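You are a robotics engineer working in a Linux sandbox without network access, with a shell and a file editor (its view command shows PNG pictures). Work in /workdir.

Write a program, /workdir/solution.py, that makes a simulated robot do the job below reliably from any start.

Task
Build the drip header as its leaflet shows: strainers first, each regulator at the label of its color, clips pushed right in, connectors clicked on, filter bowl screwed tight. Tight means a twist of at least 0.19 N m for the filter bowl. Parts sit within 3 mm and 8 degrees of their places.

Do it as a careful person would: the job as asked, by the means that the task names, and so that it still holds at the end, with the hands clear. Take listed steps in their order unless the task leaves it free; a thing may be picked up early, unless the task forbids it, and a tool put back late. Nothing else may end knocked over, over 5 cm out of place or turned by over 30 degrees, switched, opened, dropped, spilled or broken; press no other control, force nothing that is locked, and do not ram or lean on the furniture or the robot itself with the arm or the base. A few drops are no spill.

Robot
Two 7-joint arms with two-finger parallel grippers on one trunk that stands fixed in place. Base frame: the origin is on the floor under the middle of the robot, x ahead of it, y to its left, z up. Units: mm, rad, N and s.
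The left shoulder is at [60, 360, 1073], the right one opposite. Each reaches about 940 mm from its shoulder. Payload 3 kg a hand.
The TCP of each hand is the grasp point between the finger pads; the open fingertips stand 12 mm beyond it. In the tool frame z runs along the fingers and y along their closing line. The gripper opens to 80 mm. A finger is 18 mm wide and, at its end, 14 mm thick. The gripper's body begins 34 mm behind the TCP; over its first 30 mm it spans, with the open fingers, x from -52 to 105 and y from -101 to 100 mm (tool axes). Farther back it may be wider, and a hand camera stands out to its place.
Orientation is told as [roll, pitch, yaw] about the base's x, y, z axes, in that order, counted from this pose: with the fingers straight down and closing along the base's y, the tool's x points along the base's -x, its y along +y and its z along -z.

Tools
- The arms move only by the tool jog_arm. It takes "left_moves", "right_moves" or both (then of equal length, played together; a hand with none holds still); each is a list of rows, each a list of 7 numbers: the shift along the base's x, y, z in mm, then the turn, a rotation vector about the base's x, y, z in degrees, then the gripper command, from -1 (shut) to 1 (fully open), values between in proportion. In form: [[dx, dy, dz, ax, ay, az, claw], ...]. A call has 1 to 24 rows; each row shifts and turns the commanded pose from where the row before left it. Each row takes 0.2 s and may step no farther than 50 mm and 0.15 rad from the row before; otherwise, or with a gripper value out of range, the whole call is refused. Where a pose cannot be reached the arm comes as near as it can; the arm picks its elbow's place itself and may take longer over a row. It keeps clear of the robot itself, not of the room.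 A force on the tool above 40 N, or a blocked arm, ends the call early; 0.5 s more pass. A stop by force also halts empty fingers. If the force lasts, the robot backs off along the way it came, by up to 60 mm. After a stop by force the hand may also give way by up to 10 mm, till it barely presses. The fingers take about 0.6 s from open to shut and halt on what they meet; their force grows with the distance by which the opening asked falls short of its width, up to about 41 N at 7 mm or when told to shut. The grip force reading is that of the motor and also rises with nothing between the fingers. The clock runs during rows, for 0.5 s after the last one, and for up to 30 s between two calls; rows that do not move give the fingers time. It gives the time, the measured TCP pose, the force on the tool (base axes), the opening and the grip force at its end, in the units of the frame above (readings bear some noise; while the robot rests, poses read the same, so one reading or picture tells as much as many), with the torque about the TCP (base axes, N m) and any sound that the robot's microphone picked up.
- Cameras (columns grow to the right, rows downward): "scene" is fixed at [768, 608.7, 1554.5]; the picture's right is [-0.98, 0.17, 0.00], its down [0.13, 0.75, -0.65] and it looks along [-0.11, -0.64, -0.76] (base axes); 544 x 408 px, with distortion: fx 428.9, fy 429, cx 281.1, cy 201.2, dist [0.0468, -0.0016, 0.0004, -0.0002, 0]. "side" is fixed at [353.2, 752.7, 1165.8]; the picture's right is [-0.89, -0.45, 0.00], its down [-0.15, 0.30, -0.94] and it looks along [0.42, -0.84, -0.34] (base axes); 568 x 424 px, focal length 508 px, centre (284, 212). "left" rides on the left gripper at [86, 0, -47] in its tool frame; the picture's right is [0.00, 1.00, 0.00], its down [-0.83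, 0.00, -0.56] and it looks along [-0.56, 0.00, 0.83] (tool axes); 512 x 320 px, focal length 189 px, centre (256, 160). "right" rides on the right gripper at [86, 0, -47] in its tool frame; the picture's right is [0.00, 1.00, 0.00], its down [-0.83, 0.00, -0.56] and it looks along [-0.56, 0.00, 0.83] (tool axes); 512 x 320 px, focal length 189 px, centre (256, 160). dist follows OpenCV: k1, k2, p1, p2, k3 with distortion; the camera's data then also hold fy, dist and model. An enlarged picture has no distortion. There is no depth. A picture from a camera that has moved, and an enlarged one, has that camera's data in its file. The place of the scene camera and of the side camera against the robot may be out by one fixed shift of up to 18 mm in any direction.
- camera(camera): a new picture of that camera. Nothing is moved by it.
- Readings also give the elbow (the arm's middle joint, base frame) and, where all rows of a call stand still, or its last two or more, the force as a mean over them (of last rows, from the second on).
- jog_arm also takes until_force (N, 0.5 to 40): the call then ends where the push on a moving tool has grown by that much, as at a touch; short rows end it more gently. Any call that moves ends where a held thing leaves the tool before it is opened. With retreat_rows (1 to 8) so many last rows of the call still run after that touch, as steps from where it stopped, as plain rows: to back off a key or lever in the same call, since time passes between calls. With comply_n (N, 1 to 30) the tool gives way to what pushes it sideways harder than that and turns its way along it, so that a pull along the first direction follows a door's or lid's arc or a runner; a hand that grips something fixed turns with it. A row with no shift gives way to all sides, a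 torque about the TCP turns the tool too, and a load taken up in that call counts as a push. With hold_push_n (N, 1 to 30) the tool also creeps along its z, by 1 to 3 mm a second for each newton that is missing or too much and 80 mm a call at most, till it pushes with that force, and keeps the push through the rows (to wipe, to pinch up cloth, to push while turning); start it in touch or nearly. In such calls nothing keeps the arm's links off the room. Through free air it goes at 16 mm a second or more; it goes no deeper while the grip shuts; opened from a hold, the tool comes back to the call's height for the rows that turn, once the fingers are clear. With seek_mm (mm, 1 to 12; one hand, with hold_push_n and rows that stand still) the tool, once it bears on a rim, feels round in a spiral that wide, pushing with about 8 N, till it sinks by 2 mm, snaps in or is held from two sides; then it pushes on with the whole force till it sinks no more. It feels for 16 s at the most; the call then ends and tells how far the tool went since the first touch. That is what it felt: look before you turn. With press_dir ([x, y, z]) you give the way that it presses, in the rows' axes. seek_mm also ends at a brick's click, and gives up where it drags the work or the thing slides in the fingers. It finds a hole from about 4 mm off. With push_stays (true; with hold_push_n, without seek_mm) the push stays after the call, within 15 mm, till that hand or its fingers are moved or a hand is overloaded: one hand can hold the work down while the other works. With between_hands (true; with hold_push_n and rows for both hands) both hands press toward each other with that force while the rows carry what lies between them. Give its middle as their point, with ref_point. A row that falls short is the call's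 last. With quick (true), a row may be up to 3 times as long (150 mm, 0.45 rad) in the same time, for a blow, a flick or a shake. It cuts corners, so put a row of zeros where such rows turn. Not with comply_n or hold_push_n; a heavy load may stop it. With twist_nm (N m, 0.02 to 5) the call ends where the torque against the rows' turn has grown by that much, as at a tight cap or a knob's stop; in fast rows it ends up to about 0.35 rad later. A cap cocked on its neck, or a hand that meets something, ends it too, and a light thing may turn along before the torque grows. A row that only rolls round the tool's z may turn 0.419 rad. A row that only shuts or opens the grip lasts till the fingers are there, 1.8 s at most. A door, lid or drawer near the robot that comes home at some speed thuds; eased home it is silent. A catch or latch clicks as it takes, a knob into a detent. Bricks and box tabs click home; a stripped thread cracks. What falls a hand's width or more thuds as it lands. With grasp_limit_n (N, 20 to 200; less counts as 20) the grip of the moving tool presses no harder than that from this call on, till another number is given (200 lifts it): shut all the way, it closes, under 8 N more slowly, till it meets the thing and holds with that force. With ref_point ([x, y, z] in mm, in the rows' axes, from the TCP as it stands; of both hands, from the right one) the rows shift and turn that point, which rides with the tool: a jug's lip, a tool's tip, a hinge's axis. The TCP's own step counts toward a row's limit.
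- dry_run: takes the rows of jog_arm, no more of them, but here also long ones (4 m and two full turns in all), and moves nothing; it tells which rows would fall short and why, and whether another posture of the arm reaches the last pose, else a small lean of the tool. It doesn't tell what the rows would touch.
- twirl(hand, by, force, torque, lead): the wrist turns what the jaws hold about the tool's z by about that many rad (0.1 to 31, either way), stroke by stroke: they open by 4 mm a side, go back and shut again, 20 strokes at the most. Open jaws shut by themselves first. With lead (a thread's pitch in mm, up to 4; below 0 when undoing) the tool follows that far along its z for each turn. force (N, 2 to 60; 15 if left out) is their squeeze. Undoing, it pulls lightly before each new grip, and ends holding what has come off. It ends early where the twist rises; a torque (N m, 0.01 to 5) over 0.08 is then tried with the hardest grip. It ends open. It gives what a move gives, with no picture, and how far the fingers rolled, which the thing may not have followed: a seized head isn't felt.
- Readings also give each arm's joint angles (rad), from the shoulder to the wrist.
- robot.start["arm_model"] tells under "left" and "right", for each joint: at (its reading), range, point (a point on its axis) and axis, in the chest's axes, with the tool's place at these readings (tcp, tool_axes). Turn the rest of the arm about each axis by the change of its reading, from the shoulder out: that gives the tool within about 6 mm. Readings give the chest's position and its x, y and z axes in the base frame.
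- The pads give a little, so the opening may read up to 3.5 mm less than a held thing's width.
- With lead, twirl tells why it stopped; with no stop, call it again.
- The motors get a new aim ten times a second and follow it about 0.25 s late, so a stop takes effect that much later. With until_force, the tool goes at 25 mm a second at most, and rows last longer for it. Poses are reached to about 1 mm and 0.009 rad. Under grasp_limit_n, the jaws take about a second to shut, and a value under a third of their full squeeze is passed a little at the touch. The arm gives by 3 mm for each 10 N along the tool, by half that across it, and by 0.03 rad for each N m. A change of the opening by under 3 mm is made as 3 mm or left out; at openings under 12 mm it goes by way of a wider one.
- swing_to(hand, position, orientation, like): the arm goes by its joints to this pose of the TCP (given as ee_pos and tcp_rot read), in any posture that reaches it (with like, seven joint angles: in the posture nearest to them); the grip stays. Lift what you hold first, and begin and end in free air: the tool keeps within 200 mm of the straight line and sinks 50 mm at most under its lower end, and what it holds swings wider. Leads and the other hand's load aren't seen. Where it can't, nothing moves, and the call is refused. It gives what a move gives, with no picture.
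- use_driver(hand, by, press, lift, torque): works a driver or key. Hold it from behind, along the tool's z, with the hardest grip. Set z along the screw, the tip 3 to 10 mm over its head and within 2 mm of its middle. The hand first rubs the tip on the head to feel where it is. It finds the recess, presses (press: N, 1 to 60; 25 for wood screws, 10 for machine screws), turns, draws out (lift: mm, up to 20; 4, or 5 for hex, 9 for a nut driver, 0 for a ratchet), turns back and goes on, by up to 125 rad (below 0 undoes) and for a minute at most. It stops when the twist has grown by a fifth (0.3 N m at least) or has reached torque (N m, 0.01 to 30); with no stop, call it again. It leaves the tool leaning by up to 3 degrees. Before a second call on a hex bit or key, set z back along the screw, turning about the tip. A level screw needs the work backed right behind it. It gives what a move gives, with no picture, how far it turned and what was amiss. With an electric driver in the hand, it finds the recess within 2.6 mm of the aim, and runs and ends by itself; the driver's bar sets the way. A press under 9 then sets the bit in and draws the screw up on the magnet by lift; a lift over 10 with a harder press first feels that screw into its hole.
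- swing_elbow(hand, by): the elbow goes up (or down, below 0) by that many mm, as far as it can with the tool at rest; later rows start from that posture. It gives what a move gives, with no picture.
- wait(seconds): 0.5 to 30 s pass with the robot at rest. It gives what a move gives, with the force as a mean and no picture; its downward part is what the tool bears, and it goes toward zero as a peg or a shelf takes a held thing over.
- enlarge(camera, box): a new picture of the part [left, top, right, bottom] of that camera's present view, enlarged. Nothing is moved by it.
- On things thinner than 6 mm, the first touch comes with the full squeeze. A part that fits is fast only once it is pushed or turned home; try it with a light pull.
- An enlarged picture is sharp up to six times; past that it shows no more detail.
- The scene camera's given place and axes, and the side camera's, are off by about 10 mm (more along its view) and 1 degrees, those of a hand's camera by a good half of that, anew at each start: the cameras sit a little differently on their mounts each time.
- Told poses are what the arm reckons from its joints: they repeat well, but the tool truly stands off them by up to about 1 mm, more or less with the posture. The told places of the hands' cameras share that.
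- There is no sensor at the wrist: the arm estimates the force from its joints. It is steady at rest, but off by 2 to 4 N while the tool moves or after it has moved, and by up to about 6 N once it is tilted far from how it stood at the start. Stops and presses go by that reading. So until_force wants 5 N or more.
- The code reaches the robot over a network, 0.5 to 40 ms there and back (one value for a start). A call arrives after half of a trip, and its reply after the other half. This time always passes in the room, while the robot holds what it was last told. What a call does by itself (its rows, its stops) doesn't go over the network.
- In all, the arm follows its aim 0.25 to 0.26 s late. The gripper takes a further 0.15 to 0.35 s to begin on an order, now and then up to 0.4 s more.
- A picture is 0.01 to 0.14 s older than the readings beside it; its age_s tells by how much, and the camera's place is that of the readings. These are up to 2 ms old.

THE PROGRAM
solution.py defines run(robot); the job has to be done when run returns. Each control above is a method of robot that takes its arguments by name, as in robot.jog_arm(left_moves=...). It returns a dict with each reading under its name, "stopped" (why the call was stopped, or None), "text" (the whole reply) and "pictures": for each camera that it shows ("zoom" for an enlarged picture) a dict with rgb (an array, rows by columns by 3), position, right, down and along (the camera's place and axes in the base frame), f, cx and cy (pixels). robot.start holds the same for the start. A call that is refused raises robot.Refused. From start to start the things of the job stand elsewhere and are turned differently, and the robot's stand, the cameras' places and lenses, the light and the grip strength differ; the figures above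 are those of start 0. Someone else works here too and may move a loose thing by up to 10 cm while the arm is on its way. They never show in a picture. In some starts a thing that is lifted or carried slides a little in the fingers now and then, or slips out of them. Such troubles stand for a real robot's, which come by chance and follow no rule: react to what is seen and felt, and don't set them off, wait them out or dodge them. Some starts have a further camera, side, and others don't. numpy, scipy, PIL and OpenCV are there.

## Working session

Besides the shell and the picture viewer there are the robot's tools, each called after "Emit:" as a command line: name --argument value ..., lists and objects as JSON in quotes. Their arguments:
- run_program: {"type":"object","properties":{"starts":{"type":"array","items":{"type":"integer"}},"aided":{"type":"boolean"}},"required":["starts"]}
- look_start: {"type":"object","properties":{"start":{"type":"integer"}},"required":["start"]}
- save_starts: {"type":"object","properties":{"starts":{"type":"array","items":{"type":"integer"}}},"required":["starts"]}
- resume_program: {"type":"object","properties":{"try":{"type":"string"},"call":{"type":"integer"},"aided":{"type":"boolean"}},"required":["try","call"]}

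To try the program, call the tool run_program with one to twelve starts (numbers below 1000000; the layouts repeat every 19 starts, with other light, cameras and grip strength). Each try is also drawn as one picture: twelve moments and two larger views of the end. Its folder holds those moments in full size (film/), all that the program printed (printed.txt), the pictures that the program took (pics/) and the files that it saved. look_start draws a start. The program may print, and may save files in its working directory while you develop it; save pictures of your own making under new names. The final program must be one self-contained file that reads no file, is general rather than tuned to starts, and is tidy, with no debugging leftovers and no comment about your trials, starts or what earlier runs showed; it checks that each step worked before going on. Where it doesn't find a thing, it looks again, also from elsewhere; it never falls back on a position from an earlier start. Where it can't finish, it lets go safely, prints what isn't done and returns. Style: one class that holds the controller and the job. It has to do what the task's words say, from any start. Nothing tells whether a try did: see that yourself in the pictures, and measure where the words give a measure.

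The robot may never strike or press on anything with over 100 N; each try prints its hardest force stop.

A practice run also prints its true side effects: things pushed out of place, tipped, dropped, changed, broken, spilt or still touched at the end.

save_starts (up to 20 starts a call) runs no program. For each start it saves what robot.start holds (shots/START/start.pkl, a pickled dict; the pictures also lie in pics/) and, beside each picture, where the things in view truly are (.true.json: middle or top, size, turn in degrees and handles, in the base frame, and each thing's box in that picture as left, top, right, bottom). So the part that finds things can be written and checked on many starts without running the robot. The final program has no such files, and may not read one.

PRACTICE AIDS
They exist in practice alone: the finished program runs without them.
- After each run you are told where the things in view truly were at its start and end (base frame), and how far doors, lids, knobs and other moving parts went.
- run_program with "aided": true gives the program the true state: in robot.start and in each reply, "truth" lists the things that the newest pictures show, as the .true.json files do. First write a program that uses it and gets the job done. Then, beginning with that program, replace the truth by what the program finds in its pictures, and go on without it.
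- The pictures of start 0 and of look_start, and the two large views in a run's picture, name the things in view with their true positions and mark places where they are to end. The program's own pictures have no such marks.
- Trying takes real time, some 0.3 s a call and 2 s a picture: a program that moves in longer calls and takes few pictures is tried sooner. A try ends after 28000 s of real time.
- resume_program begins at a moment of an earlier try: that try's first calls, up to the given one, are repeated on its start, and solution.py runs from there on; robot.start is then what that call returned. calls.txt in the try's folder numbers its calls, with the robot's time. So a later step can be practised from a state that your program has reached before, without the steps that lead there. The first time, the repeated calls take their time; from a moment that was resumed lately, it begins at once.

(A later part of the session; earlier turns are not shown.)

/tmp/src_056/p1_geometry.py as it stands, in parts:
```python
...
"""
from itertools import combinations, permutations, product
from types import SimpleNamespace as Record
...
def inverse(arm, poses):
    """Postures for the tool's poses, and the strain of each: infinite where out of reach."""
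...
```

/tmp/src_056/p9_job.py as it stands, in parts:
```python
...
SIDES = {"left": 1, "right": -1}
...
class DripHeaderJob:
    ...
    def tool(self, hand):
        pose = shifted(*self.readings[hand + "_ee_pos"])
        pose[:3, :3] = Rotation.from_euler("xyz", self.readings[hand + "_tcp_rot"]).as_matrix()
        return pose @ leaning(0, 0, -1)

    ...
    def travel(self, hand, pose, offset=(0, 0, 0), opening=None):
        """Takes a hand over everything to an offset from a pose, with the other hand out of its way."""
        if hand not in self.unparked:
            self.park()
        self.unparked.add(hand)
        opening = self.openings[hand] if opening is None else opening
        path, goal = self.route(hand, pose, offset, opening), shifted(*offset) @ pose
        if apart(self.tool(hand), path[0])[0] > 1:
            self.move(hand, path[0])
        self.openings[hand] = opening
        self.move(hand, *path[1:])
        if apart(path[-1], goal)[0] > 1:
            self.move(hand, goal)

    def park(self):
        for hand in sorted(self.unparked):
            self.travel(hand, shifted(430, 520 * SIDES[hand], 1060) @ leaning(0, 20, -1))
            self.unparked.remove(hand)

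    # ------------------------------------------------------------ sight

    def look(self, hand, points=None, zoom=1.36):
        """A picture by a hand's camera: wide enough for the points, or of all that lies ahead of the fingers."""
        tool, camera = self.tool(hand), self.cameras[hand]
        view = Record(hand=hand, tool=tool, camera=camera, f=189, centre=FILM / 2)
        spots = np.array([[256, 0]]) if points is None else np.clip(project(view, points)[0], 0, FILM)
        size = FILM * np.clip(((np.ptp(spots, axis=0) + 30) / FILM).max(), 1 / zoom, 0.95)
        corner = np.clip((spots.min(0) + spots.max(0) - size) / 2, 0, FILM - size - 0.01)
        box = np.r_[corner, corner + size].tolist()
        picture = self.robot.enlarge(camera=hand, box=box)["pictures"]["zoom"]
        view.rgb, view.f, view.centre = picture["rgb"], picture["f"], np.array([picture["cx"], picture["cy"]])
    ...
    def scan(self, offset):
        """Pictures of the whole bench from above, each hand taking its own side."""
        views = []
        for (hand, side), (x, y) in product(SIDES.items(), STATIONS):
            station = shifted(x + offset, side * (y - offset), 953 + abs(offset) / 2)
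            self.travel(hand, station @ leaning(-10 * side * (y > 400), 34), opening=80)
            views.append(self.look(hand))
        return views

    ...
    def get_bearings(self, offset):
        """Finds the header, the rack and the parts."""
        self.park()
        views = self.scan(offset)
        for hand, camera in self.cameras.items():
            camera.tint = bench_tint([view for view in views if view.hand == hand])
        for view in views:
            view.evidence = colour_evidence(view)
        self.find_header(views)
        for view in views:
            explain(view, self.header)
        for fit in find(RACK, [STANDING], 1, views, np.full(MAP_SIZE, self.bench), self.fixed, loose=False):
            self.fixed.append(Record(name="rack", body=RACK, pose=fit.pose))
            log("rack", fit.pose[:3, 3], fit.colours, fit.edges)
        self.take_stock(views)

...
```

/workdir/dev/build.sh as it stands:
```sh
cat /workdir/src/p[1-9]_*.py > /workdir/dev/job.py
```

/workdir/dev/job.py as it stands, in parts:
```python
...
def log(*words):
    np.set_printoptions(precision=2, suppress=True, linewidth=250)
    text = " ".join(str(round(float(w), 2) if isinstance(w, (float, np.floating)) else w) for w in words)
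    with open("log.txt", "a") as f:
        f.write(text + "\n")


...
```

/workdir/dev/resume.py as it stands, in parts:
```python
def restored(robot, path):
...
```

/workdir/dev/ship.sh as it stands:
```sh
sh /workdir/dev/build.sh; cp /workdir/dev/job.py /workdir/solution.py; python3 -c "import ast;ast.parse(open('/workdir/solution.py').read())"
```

Emit:
resume_program --try "056_start131" --call 371

```text
start 131: the program ran to its end; ended at 830 s after 30 calls; force stops 0; side effects: none; picture: runs/058_start131/film.png
truly, at the start (base frame, mm): mesh strainer middle [670.0, 187.0, 769.0], turned -92.0 degrees; green flow regulator middle [897.0, -260.0, 777.0], turned -61.0 degrees; locking clip middle [636.0, 239.0, 749.0], turned 96.0 degrees; mesh strainer middle [617.0, 387.0, 769.0], turned 143.0 degrees; red flow regulator middle [723.0, -168.0, 781.0], turned -90.0 degrees; locking clip middle [608.0, 170.0, 749.0], turned -40.0 degrees; mesh strainer middle [720.0, 361.0, 769.0], turned 119.0 degrees; yellow flow regulator middle [918.0, -186.0, 777.0], turned -80.0 degrees; locking clip middle [661.0, 96.0, 749.0], turned -46.0 degrees; mesh strainer middle [674.0, 426.0, 769.0], turned 26.0 degrees; blue flow regulator middle [654.0, -307.0, 777.0], turned -67.0 degrees; locking clip middle [605.0, 32.0, 749.0], turned 77.0 degrees; filter screen middle [593.0, 327.0, 770.0], turned -21.0 degrees; hose connector middle [611.0, -32.0, 753.0], turned 50.0 degrees; hose connector middle [687.0, -106.0, 762.0], turned -69.0 degrees; hose connector middle [611.0, -189.0, 753.0], turned 172.0 degrees
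truly, at the end (base frame, mm): mesh strainer middle [775.0, 14.0, 813.0], turned -101.0 degrees; green flow regulator middle [774.0, 145.0, 840.0], turned -68.0 degrees; locking clip middle [763.0, 145.0, 825.0], turned -89.0 degrees; mesh strainer middle [776.0, 80.0, 813.0], turned -61.0 degrees; red flow regulator middle [775.0, 80.0, 840.0], turned 82.0 degrees; locking clip middle [763.0, 15.0, 825.0], turned -90.0 degrees; mesh strainer middle [775.0, 145.0, 813.0], turned -52.0 degrees; yellow flow regulator middle [774.0, 15.0, 840.0], turned -40.0 degrees; locking clip middle [762.0, -50.0, 825.0], turned -90.0 degrees; mesh strainer middle [775.0, -51.0, 813.0], turned 172.0 degrees; blue flow regulator middle [776.0, -50.0, 840.0], turned 131.0 degrees; locking clip middle [762.0, 80.0, 825.0], turned -90.0 degrees; filter screen middle [593.0, 327.0, 770.0], turned -21.0 degrees; hose connector middle [611.0, -32.0, 753.0], turned 50.0 degrees; hose connector middle [687.0, -106.0, 762.0], turned -52.0 degrees; hose connector middle [611.0, -189.0, 753.0], turned 172.0 degrees
  0.5   0.62  1.81]
left [-2.19 -0.11  2.14  2.4   0.97  0.27  1.92] [162.0, 335.9, 1382.0] [616.8 421.1 976.1] [-0.    0.05 -0.05  2.43  0.8   0.21  1.98]
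left [-2.22 -0.16  2.2   2.37  1.22  0.23  1.84] [173.1, 322.1, 1376.8] [624.9 419.8 972.6] [-0.03  0.09  0.01  2.4   1.01  0.13  1.98]
station
left [-2.34 -0.23  2.32  2.29  1.47  0.25  1.08] [191.0, 312.0, 1367.9] [647.2 416.7 972.6] [-0.13  0.15  0.14  2.31  1.28  0.09  1.16]
left [-2.34 -0.29  2.31  2.22  1.66  0.3   0.37] [203.8, 300.0, 1360.1] [665.5 414.6 972.4] [-0.09  0.2   0.11  2.22  1.53  0.11  0.36]
left [-2.33 -0.35  2.25  2.17  1.75  0.38 -0.25] [214.2, 289.0, 1352.0] [680.9 415.  973.1] [-1.05  0.42  0.89  2.36 -0.31 -0.19  1.28]
left [-2.34 -0.4   2.25  2.13  1.8   0.44 -0.83] [225.0, 283.2, 1344.1] [695.3 418.3 972.7] [-0.1   0.27  0.09  2.11  1.68  0.18 -0.92]
left [-2.33 -0.46  2.2   2.09  1.83  0.52 -1.4 ] [235.1, 273.1, 1333.8] [708.8 422.7 972.6] [-0.13  0.3   0.11  2.07  1.68  0.2  -1.5 ]
left [-2.33 -0.53  2.16  2.05  1.81  0.58 -1.89] [247.0, 262.2, 1322.0] [723.6 428.  972.4] [-0.2   0.34  0.17  2.03  1.57  0.2  -1.96]
left [-2.33 -0.6   2.13  1.99  1.77  0.63 -2.37] [259.0, 252.0, 1307.9] [738.8 431.4 972.8] [-0.32  0.38  0.3   1.99  1.37  0.16 -2.37]
left [-2.34 -0.67  2.11  1.94  1.72  0.67 -2.85] [269.9, 244.0, 1294.9] [752.6 433.2 971.9] [-0.38  0.42  0.37  1.97  1.13  0.13 -2.72]
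left [-2.34 -0.72  2.1   1.88  1.65  0.69 -3.3 ] [278.0, 238.2, 1282.9] [765.3 432.1 973.3] [-0.53  0.47  0.5   1.98  0.65  0.09 -2.87]
left [-2.15 -1.33  1.62  1.86  1.98  1.19 -3.64] [296.8, 146.9, 1143.0] [776.5 427.  972.7] [-0.41  0.47  0.37  1.95  0.45  0.14 -3.19]
left [-2.17 -1.72  1.39  1.87  2.23  1.48 -3.64] [304.8, 147.0, 1040.0] [779.4 425.3 973.3] [-0.42  0.48  0.37  1.94  0.32  0.15 -3.24]
left [-2.17 -1.72  1.39  1.87  2.23  1.48 -3.64] [305.0, 147.2, 1039.1] [780.5 424.9 973.5] [-0.4   0.48  0.34  1.93  0.32  0.16 -3.24]
left [-2.17 -1.72  1.39  1.86  2.22  1.48 -3.64] [304.9, 147.0, 1040.0] [781.  423.5 974.4] [-0.39  0.48  0.34  1.93  0.32  0.16 -3.23]
left [-2.17 -1.72  1.39  1.86  2.22  1.48 -3.64] [304.9, 147.0, 1040.0] [781.  423.7 974.4] [-0.39  0.48  0.34  1.93  0.32  0.16 -3.23]
left [-2.18 -1.72  1.39  1.86  2.22  1.48 -3.64] [305.9, 147.9, 1039.9] [781.8 423.6 974.4] [-0.4   0.48  0.35  1.92  0.32  0.17 -3.24]
left [-2.18 -1.72  1.39  1.86  2.23  1.48 -3.64] [305.9, 147.9, 1039.9] [781.8 423.5 974.5] [-0.4   0.48  0.35  1.92  0.32  0.17 -3.24]
the left arm fell short
```

```bash
cd /workdir; head -c 2500 runs/058_start131/printed.txt; echo; grep -h "^  stop" runs/04[3-9]*/log.txt runs/05[056]*/log.txt | grep -o "\[[^]]*\]$" | head -70; sed -n 1,200p runs/056_start131/log.txt | grep -n -A12 "ERRAND 658\|ERRAND 708" | cut -c1-160 | head -40
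```

```text
start [-2.63  0.95  2.19  2.71 -0.83  0.89  0.16] [-107.9, 530.9, 1295.0] (array([[-0.38, -0.59, -0.07,  2.77,  0.18,  0.65, -0.57]]), array([1.3]))
left [-2.35  0.85  2.07  2.6  -0.43  0.94  0.41] [-36.0, 562.0, 1310.9] [ 464.8  435.8 1047.4] [-0.22 -0.41 -0.1   2.6   0.45  0.94 -0.26]
left [-2.16  0.71  1.99  2.52 -0.13  0.98  0.77] [20.9, 553.0, 1333.9] [ 478.3  377.1 1033.9] [-0.16 -0.28 -0.07  2.49  0.57  1.11  0.22]
left [-2.15  0.54  2.    2.5   0.07  0.96  1.17] [50.9, 512.0, 1362.0] [ 487.3  359.  1019.7] [-0.13 -0.21 -0.06  2.47  0.58  1.11  0.77]
left [-2.21  0.36  2.06  2.48  0.14  0.86  1.6 ] [73.0, 465.0, 1382.1] [ 513.8  379.8 1005.2] [-0.13 -0.16 -0.05  2.45  0.52  0.95  1.32]
left [-2.23  0.16  2.09  2.46  0.27  0.57  1.97] [109.9, 413.0, 1390.9] [565.5 409.9 990.2] [-0.14 -0.08 -0.01  2.45  0.5   0.62  1.81]
left [-2.19 -0.11  2.14  2.4   0.97  0.27  1.92] [162.0, 335.9, 1382.0] [616.8 421.1 976.1] [-0.    0.05 -0.05  2.43  0.8   0.21  1.98]
left [-2.22 -0.16  2.2   2.37  1.22  0.23  1.84] [173.1, 322.1, 1376.8] [624.9 419.8 972.6] [-0.03  0.09  0.01  2.4   1.01  0.13  1.98]
station
left [-2.34 -0.23  2.32  2.29  1.47  0.25  1.08] [191.0, 312.0, 1367.9] [647.2 416.7 972.6] [-0.13  0.15  0.14  2.31  1.28  0.09  1.16]
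left [-2.34 -0.29  2.31  2.22  1.66  0.3   0.37] [203.8, 300.0, 1360.1] [665.5 414.6 972.4] [-0.09  0.2   0.11  2.22  1.53  0.11  0.36]
left [-2.33 -0.35  2.25  2.17  1.75  0.38 -0.25] [214.2, 289.0, 1352.0] [680.9 415.  973.1] [-1.05  0.42  0.89  2.36 -0.31 -0.19  1.28]
left [-2.34 -0.4   2.25  2.13  1.8   0.44 -0.83] [225.0, 283.2, 1344.1] [695.3 418.3 972.7] [-0.1   0.27  0.09  2.11  1.68  0.18 -0.92]
left [-2.33 -0.46  2.2   2.09  1.83  0.52 -1.4 ] [235.1, 273.1, 1333.8] [708.8 422.7 972.6] [-0.13  0.3   0.11  2.07  1.68  0.2  -1.5 ]
left [-2.33 -0.53  2.16  2.05  1.81  0.58 -1.89] [247.0, 262.2, 1322.0] [723.6 428.  972.4] [-0.2   0.34  0.17  2.03  1.57  0.2  -1.96]
left [-2.33 -0.6   2.13  1.99  1.77  0.63 -2.37] [259.0, 252.0, 1307.9] [738.8 431.4 972.8] [-0.32  0.38  0.3   1.99  1.37  0.16 -2.37]
left [-2.34 -0.67  2.11  1.94  1.72  0.67 -2.85] [269.9, 244.0, 1294.9] [752.6 433.2 971.9] [-0.38  0.42  0.37  1.97  1.13  0.13 -2.72]
left [-2.34 -0.72  2.1   1.88  1.65  0.69 -3.3 ] [278.0, 238.2, 1282.9] [765.3 432.1 973.3] [-0.53  0.47  0.5   1.98  0.65  0.09 -2.87]
left [-2.15 -1.33  1.62  1.86  1.98  1.19 -3.64] [296.8, 146.9, 1143.0] [776.5 427.  972.7] [-0.41  0.47  0.37  1.95  0.45  0.14 -3.19]
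left [-2.17 -1.72  1.3
[-0.09  0.68  0.48  2.07  1.03  0.28  1.06]
[ 0.21  1.    0.09  1.37  0.12 -0.02 -0.24]
[ 0.11  0.81  0.18  1.6   1.08 -0.01 -1.25]
[-0.2   0.53  0.21  1.72  0.49  1.2   0.94]
[ 0.31  0.81  0.34  1.47 -1.07  0.48 -2.03]
[-0.65  0.14  0.62  2.55 -0.07  0.04 -0.11]
[-0.15  0.8   0.42  1.71 -1.04  0.17 -2.44]
[ 0.15  0.65  0.01  1.62 -0.17  0.35 -2.34]
[-0.4   0.89  0.67  1.31 -0.41  1.51 -0.28]
[-0.01  1.02  0.21  1.09 -0.78  1.64 -0.71]
[-0.29  0.8   0.1   1.29  0.5   1.63  0.72]
[-0.07  0.83  0.32  1.71  0.37 -0.1  -0.66]
[ 0.09  0.79  0.24  1.27 -0.15  1.32 -0.48]
[-0.17  0.9   0.5   1.59 -1.07  1.23 -0.67]
[-0.58  0.85  0.67  1.36 -0.44  1.4  -0.62]
[ 0.12  0.66  0.03  1.89 -0.16  0.02  0.12]
[-0.15  0.99  0.02  1.11  0.35  0.97  1.28]
[-0.76  1.23  0.94  1.14 -0.31  0.95 -1.33]
[-0.5   0.84  0.36  1.7   1.26  0.49  0.42]
[-0.02  1.05  0.74  1.25 -1.13  0.68 -2.37]
[0.08 1.03 0.04 0.97 0.06 1.48 0.2 ]
[-0.51  0.93  0.49  1.51  0.69  0.7  -0.04]
[ 0.42  0.87 -0.19  1.49 -0.54  1.    0.07]
[ 0.39  1.11  0.57  1.13 -0.59  1.06 -2.12]
[ 0.36  0.87  0.14  1.54 -0.57  1.44 -0.39]
[ 0.36  0.57 -0.1   1.79  0.13  0.81  1.13]
[-0.45  0.87  0.35  1.57 -0.56  0.43 -2.79]
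[ 0.4   0.64 -0.02  1.98 -0.14  0.18 -2.89]
[-0.13  0.79  0.3   1.64 -0.53  1.34 -0.25]
[ 0.02  0.83  0.36  1.35 -0.3   1.15 -0.8 ]
[-0.08  0.78  0.36  1.69 -0.37  0.74 -0.44]
110:ERRAND 658.4 insert clip left 1.27 -65.0 11.6 [625.86  27.91 756.44] [-0.33  0.07 -0.94] [ 0.34  0.   -0.94]
111- hover [0.03 0.13 0.57] [-0.01  0.02 -0.  ] 0.82 1.0
112- hover [-0.06  0.    1.36] [-0.01  0.02 -0.01] 0.89 0.99
113- grip 11.2 32.7
114- grip 11.2 33.5
115- held [ 0.63  0.77 -1.61] [-0.07 -0.76 -0.07] 0.91 0.68
116- base [ 0.05 -0.22  0.36] 0.97
117- eased 0.32 [ 0.2 -2.   1.7]
118- pushed -0.5 [-0.1 -1.1  0.7] []
119- seated -0.2:0.71/0.94 3.2:0.55/0.80 11.1:0.13/0.45 13.2:-0.05/0.43 [ 0.25  0.43 -0.3 ] [ 0.03 -0.04 -0.01]
120:ERRAND 708.8 insert clip left 0.27 0.0 11.6 [657.38 241.22 756.44] [-0.34 -0.04 -0.94] [ 0.34  0.   -0.94]
121- hover [ 0.32 -0.35  0.52] [-0.03  0.02  0.  ] 0.82 0.98
122- hover [ 0.21 -0.38  0.93] [-0.03  0.03 -0.  ] 0.9 0.99
123- grip 11.2 32.7
124- grip 11.2 32.8
125- held [ 0.58 -0.22 -0.08] [-0.47 -1.24  0.31] 0.78 0.71
126- base [ 0.22 -0.66  0.09] 0.95
127- eased -0.08 [-0.7 -1.3  2. ]
128- pushed -0.23 [-2.5 -2.3  0.4] []
129- seated -0.5:0.69/0.96 4.3:0.43/0.72 10.2:0.25/0.51 14.3:-0.03/0.41 [ 0.52 -0.51 -0.66] [ 0.02 -0.05  0.01]
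130-ERRAND 755.5 insert connector right 0.25 -130.0 26.9 [ 683.23 -106.91  756.64] [ 0.33  0.09 -0.94] [ 0.3   0.17 -0.94]
131- hover [ 0.36 -0.11 -0.16] [ 0.   -0.01  0.  ] 0.4 0.82
132- hover [ 0.33 -0.17 -0.31] [ 0.   -0.01  0.  ] 0.48 0.89
```

```bash
cd /workdir; python3 - <<'E'
p='src/p9_job.py'; s=open(p).read()
s=s.replace('''            self.unparked.remove(hand)
''','''            self.unparked.remove(hand)
            self.unwind(hand)

    def unwind(self, hand):
        """Gives an arm whose shoulder has wound itself round its easy posture back, with the tool where it is."""
        posture = inverse(self.arms[hand], self.tool(hand)[None])[0][0]
        log("posture", hand, np.array(self.readings[hand + "_joint angles"]), posture)
        if abs(self.readings[hand + "_joint angles"][2] - posture[2]) > 1.3:
            with suppress(self.robot.Refused):
                self.readings.update(self.robot.swing_to(hand=hand, position=self.readings[hand + "_ee_pos"],
                                                         orientation=self.readings[hand + "_tcp_rot"],
                                                         like=posture.tolist()))
''')
s=s.replace('''        views = []
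        for (hand, side), (x, y) in product''','''        self.park()
        views = []
        for (hand, side), (x, y) in product''')
s=s.replace('''        self.park()
        views = self.scan(offset)''','''        views = self.scan(offset)''')
open(p,'w').write(s)
p='src/p1_geometry.py'; s=open(p).read()
s=s.replace("from itertools","from contextlib import suppress\nfrom itertools")
open(p,'w').write(s)
E
cat > /tmp/e.py <<'E'


def run(robot):
    np.set_printoptions(precision=2, suppress=True, linewidth=200)
    j = restored(robot, sorted(__import__("glob").glob("/workdir/runs/056_start131/state07*.pkl"))[-1])
    j.unparked = {"right"}
    j.openings = {h: robot.start[h + "_opening"] for h in SIDES}
    j.park()
    j.unwind("left")
    print(j.readings["text"][:700])
    j.look = lambda hand: print(hand, np.array(j.readings[hand + "_joint angles"]), j.readings["time"])
    for o in (40, -30, 0):
        j.scan(o)
E
sh dev/exp.sh /tmp/e.py
```

```text
(no output)
```

Emit:
resume_program --try "056_start131" --call 371

```text
start 131: the program ran to its end; ended at 967 s after 50 calls; force stops 0; side effects: none; picture: runs/059_start131/film.png
truly, at the start (base frame, mm): mesh strainer middle [670.0, 187.0, 769.0], turned -92.0 degrees; green flow regulator middle [897.0, -260.0, 777.0], turned -61.0 degrees; locking clip middle [636.0, 239.0, 749.0], turned 96.0 degrees; mesh strainer middle [617.0, 387.0, 769.0], turned 143.0 degrees; red flow regulator middle [723.0, -168.0, 781.0], turned -90.0 degrees; locking clip middle [608.0, 170.0, 749.0], turned -40.0 degrees; mesh strainer middle [720.0, 361.0, 769.0], turned 119.0 degrees; yellow flow regulator middle [918.0, -186.0, 777.0], turned -80.0 degrees; locking clip middle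 [661.0, 96.0, 749.0], turned -46.0 degrees; mesh strainer middle [674.0, 426.0, 769.0], turned 26.0 degrees; blue flow regulator middle [654.0, -307.0, 777.0], turned -67.0 degrees; locking clip middle [605.0, 32.0, 749.0], turned 77.0 degrees; filter screen middle [593.0, 327.0, 770.0], turned -21.0 degrees; hose connector middle [611.0, -32.0, 753.0], turned 50.0 degrees; hose connector middle [687.0, -106.0, 762.0], turned -69.0 degrees; hose connector middle [611.0, -189.0, 753.0], turned 172.0 degrees
truly, at the end (base frame, mm): green flow regulator middle [774.0, 145.0, 840.0], turned -68.0 degrees; locking clip middle [763.0, 145.0, 825.0], turned -89.0 degrees; red flow regulator middle [775.0, 80.0, 840.0], turned 82.0 degrees; locking clip middle [763.0, 15.0, 825.0], turned -90.0 degrees; yellow flow regulator middle [774.0, 15.0, 840.0], turned -40.0 degrees; locking clip middle [762.0, -50.0, 825.0], turned -90.0 degrees; blue flow regulator middle [776.0, -50.0, 840.0], turned 131.0 degrees; locking clip middle [762.0, 80.0, 825.0], turned -90.0 degrees; filter screen middle [593.0, 327.0, 770.0], turned -21.0 degrees; hose connector middle [611.0, -32.0, 753.0], turned 50.0 degrees; hose connector middle [687.0, -106.0, 762.0], turned -52.0 degrees; hose connector middle [611.0, -189.0, 753.0], turned 172.0 degrees; hose connector middle [586.0, -277.0, 753.0], turned -83.0 degrees; filter bowl middle [809.0, 366.0, 765.0], turned -154.0 degrees
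ft_joint angles: [-0.367, -0.585, -0.08, 2.765, 0.171, 0.654, -0.562]
left_elbow: [-41.0, 327.8, 1382.0]
right_ee_pos: [430.2, -520.3, 1059.4]
right_tcp_rot: [-0.002, -0.351, 0.005]
right_force: [1.2, 2.1, 1.6]
right_wrist_torque: [-0.16, 0.23, 0.02]
right_opening: 41.1
right_finger_force: 0.0
right_joint angles: [-0.182, -0.607, -0.278, 2.773, -0.021, 0.637, -0.426]
right_elbow: [-57.0, -362.1, 1377.9]
chest position: [-0.1, 0.0, 1073.2]
chest axes: [[1.0, 0.0, 0.0001], [0.0, 1.0, 0.0], [-0.0001
left [-0.24  0.09  0.23  2.41  0.96  0.11  2.02] 810.3
left [-0.96  0.75  0.93  1.83 -0.94  0.37 -2.85] 820.5
left [-0.5   0.63  0.72  1.79 -1.12  0.44 -2.2 ] 822.4
left [-0.12  0.78  0.69  1.51 -1.16  0.67 -2.02] 824.3
left [-0.23  0.37  0.77  2.09 -1.23  0.53 -1.68] 826.2
left [-0.56  0.16  0.68  2.35 -1.12  0.16 -1.99] 828.0
right [-0.02  0.09  0.01  2.4   1.01  0.12  1.97] 838.4
right [-0.86  0.66  0.8   1.85 -0.72  0.3  -2.98] 848.7
right [-0.34  0.56  0.53  1.81 -0.94  0.36 -2.29] 850.6
right [ 0.03  0.71  0.49  1.53 -1.    0.58 -2.06] 852.5
right [ 0.03  0.3   0.48  2.1  -1.11  0.44 -1.74] 854.2
right [-0.27  0.13  0.38  2.37 -1.    0.11 -2.08] 856.1
left [-0.65 -0.05  0.47  2.54  1.22  0.22  1.65] 866.6
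left [-0.21  0.33  0.05  2.07  0.8   0.25  2.07] 868.5
left [-0.66  0.41  0.69  2.09 -1.08  0.24 -2.23] 878.6
left [-0.3   0.52  0.7   1.92 -1.2   0.49 -1.9 ] 880.4
left [-0.35  0.07  0.74  2.42 -1.2   0.28 -1.66] 882.2
left [-0.46 -0.07  0.41  2.67 -0.84 -0.07 -2.32] 883.9
right [-0.4  -0.05  0.21  2.54  1.2   0.23  1.66] 894.4
right [-0.2   0.33  0.04  2.08  0.8   0.24  2.07] 896.1
right [-0.66  0.41  0.68  2.09 -1.09  0.23 -2.22] 906.2
right [-0.3   0.52  0.69  1.92 -1.2   0.48 -1.9 ] 907.9
right [-0.34  0.07  0.74  2.42 -1.18  0.28 -1.67] 909.7
right [-0.54 -0.07  0.47  2.64 -0.97 -0.07 -2.21] 911.5
left [-0.52  0.06  0.43  2.47  1.25  0.13  1.66] 922.0
left [-1.09  0.71  0.93  1.97 -0.93  0.27 -2.9 ] 932.2
left [-0.58  0.54  0.68  1.96 -1.17  0.31 -2.16] 934.0
left [-0.21  0.65  0.68  1.75 -1.23  0.56 -1.9 ] 935.7
left [-0.29  0.25  0.75  2.27 -1.3   0.4  -1.59] 937.5
left [-0.56  0.09  0.55  2.47 -1.34  0.03 -1.83] 939.2
right [-0.51  0.06  0.41  2.47  1.22  0.14  1.7 ] 949.7
right [-1.06  0.69  0.9   1.97 -0.91  0.25 -2.92] 960.0
right [-0.56  0.53  0.65  1.97 -1.12  0.3  -2.18] 961.8
right [-0.19  0.64  0.64  1.75 -1.21  0.54 -1.91] 963.6
right [-0.22  0.24  0.67  2.27 -1.28  0.38 -1.59] 965.3
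right [-0.48  0.08  0.47  2.47 -1.35  0.03 -1.82] 967.2
```

```bash
cd /workdir; sh dev/ship.sh; cp -r src /tmp/src_060
```

```text
(no output)
```

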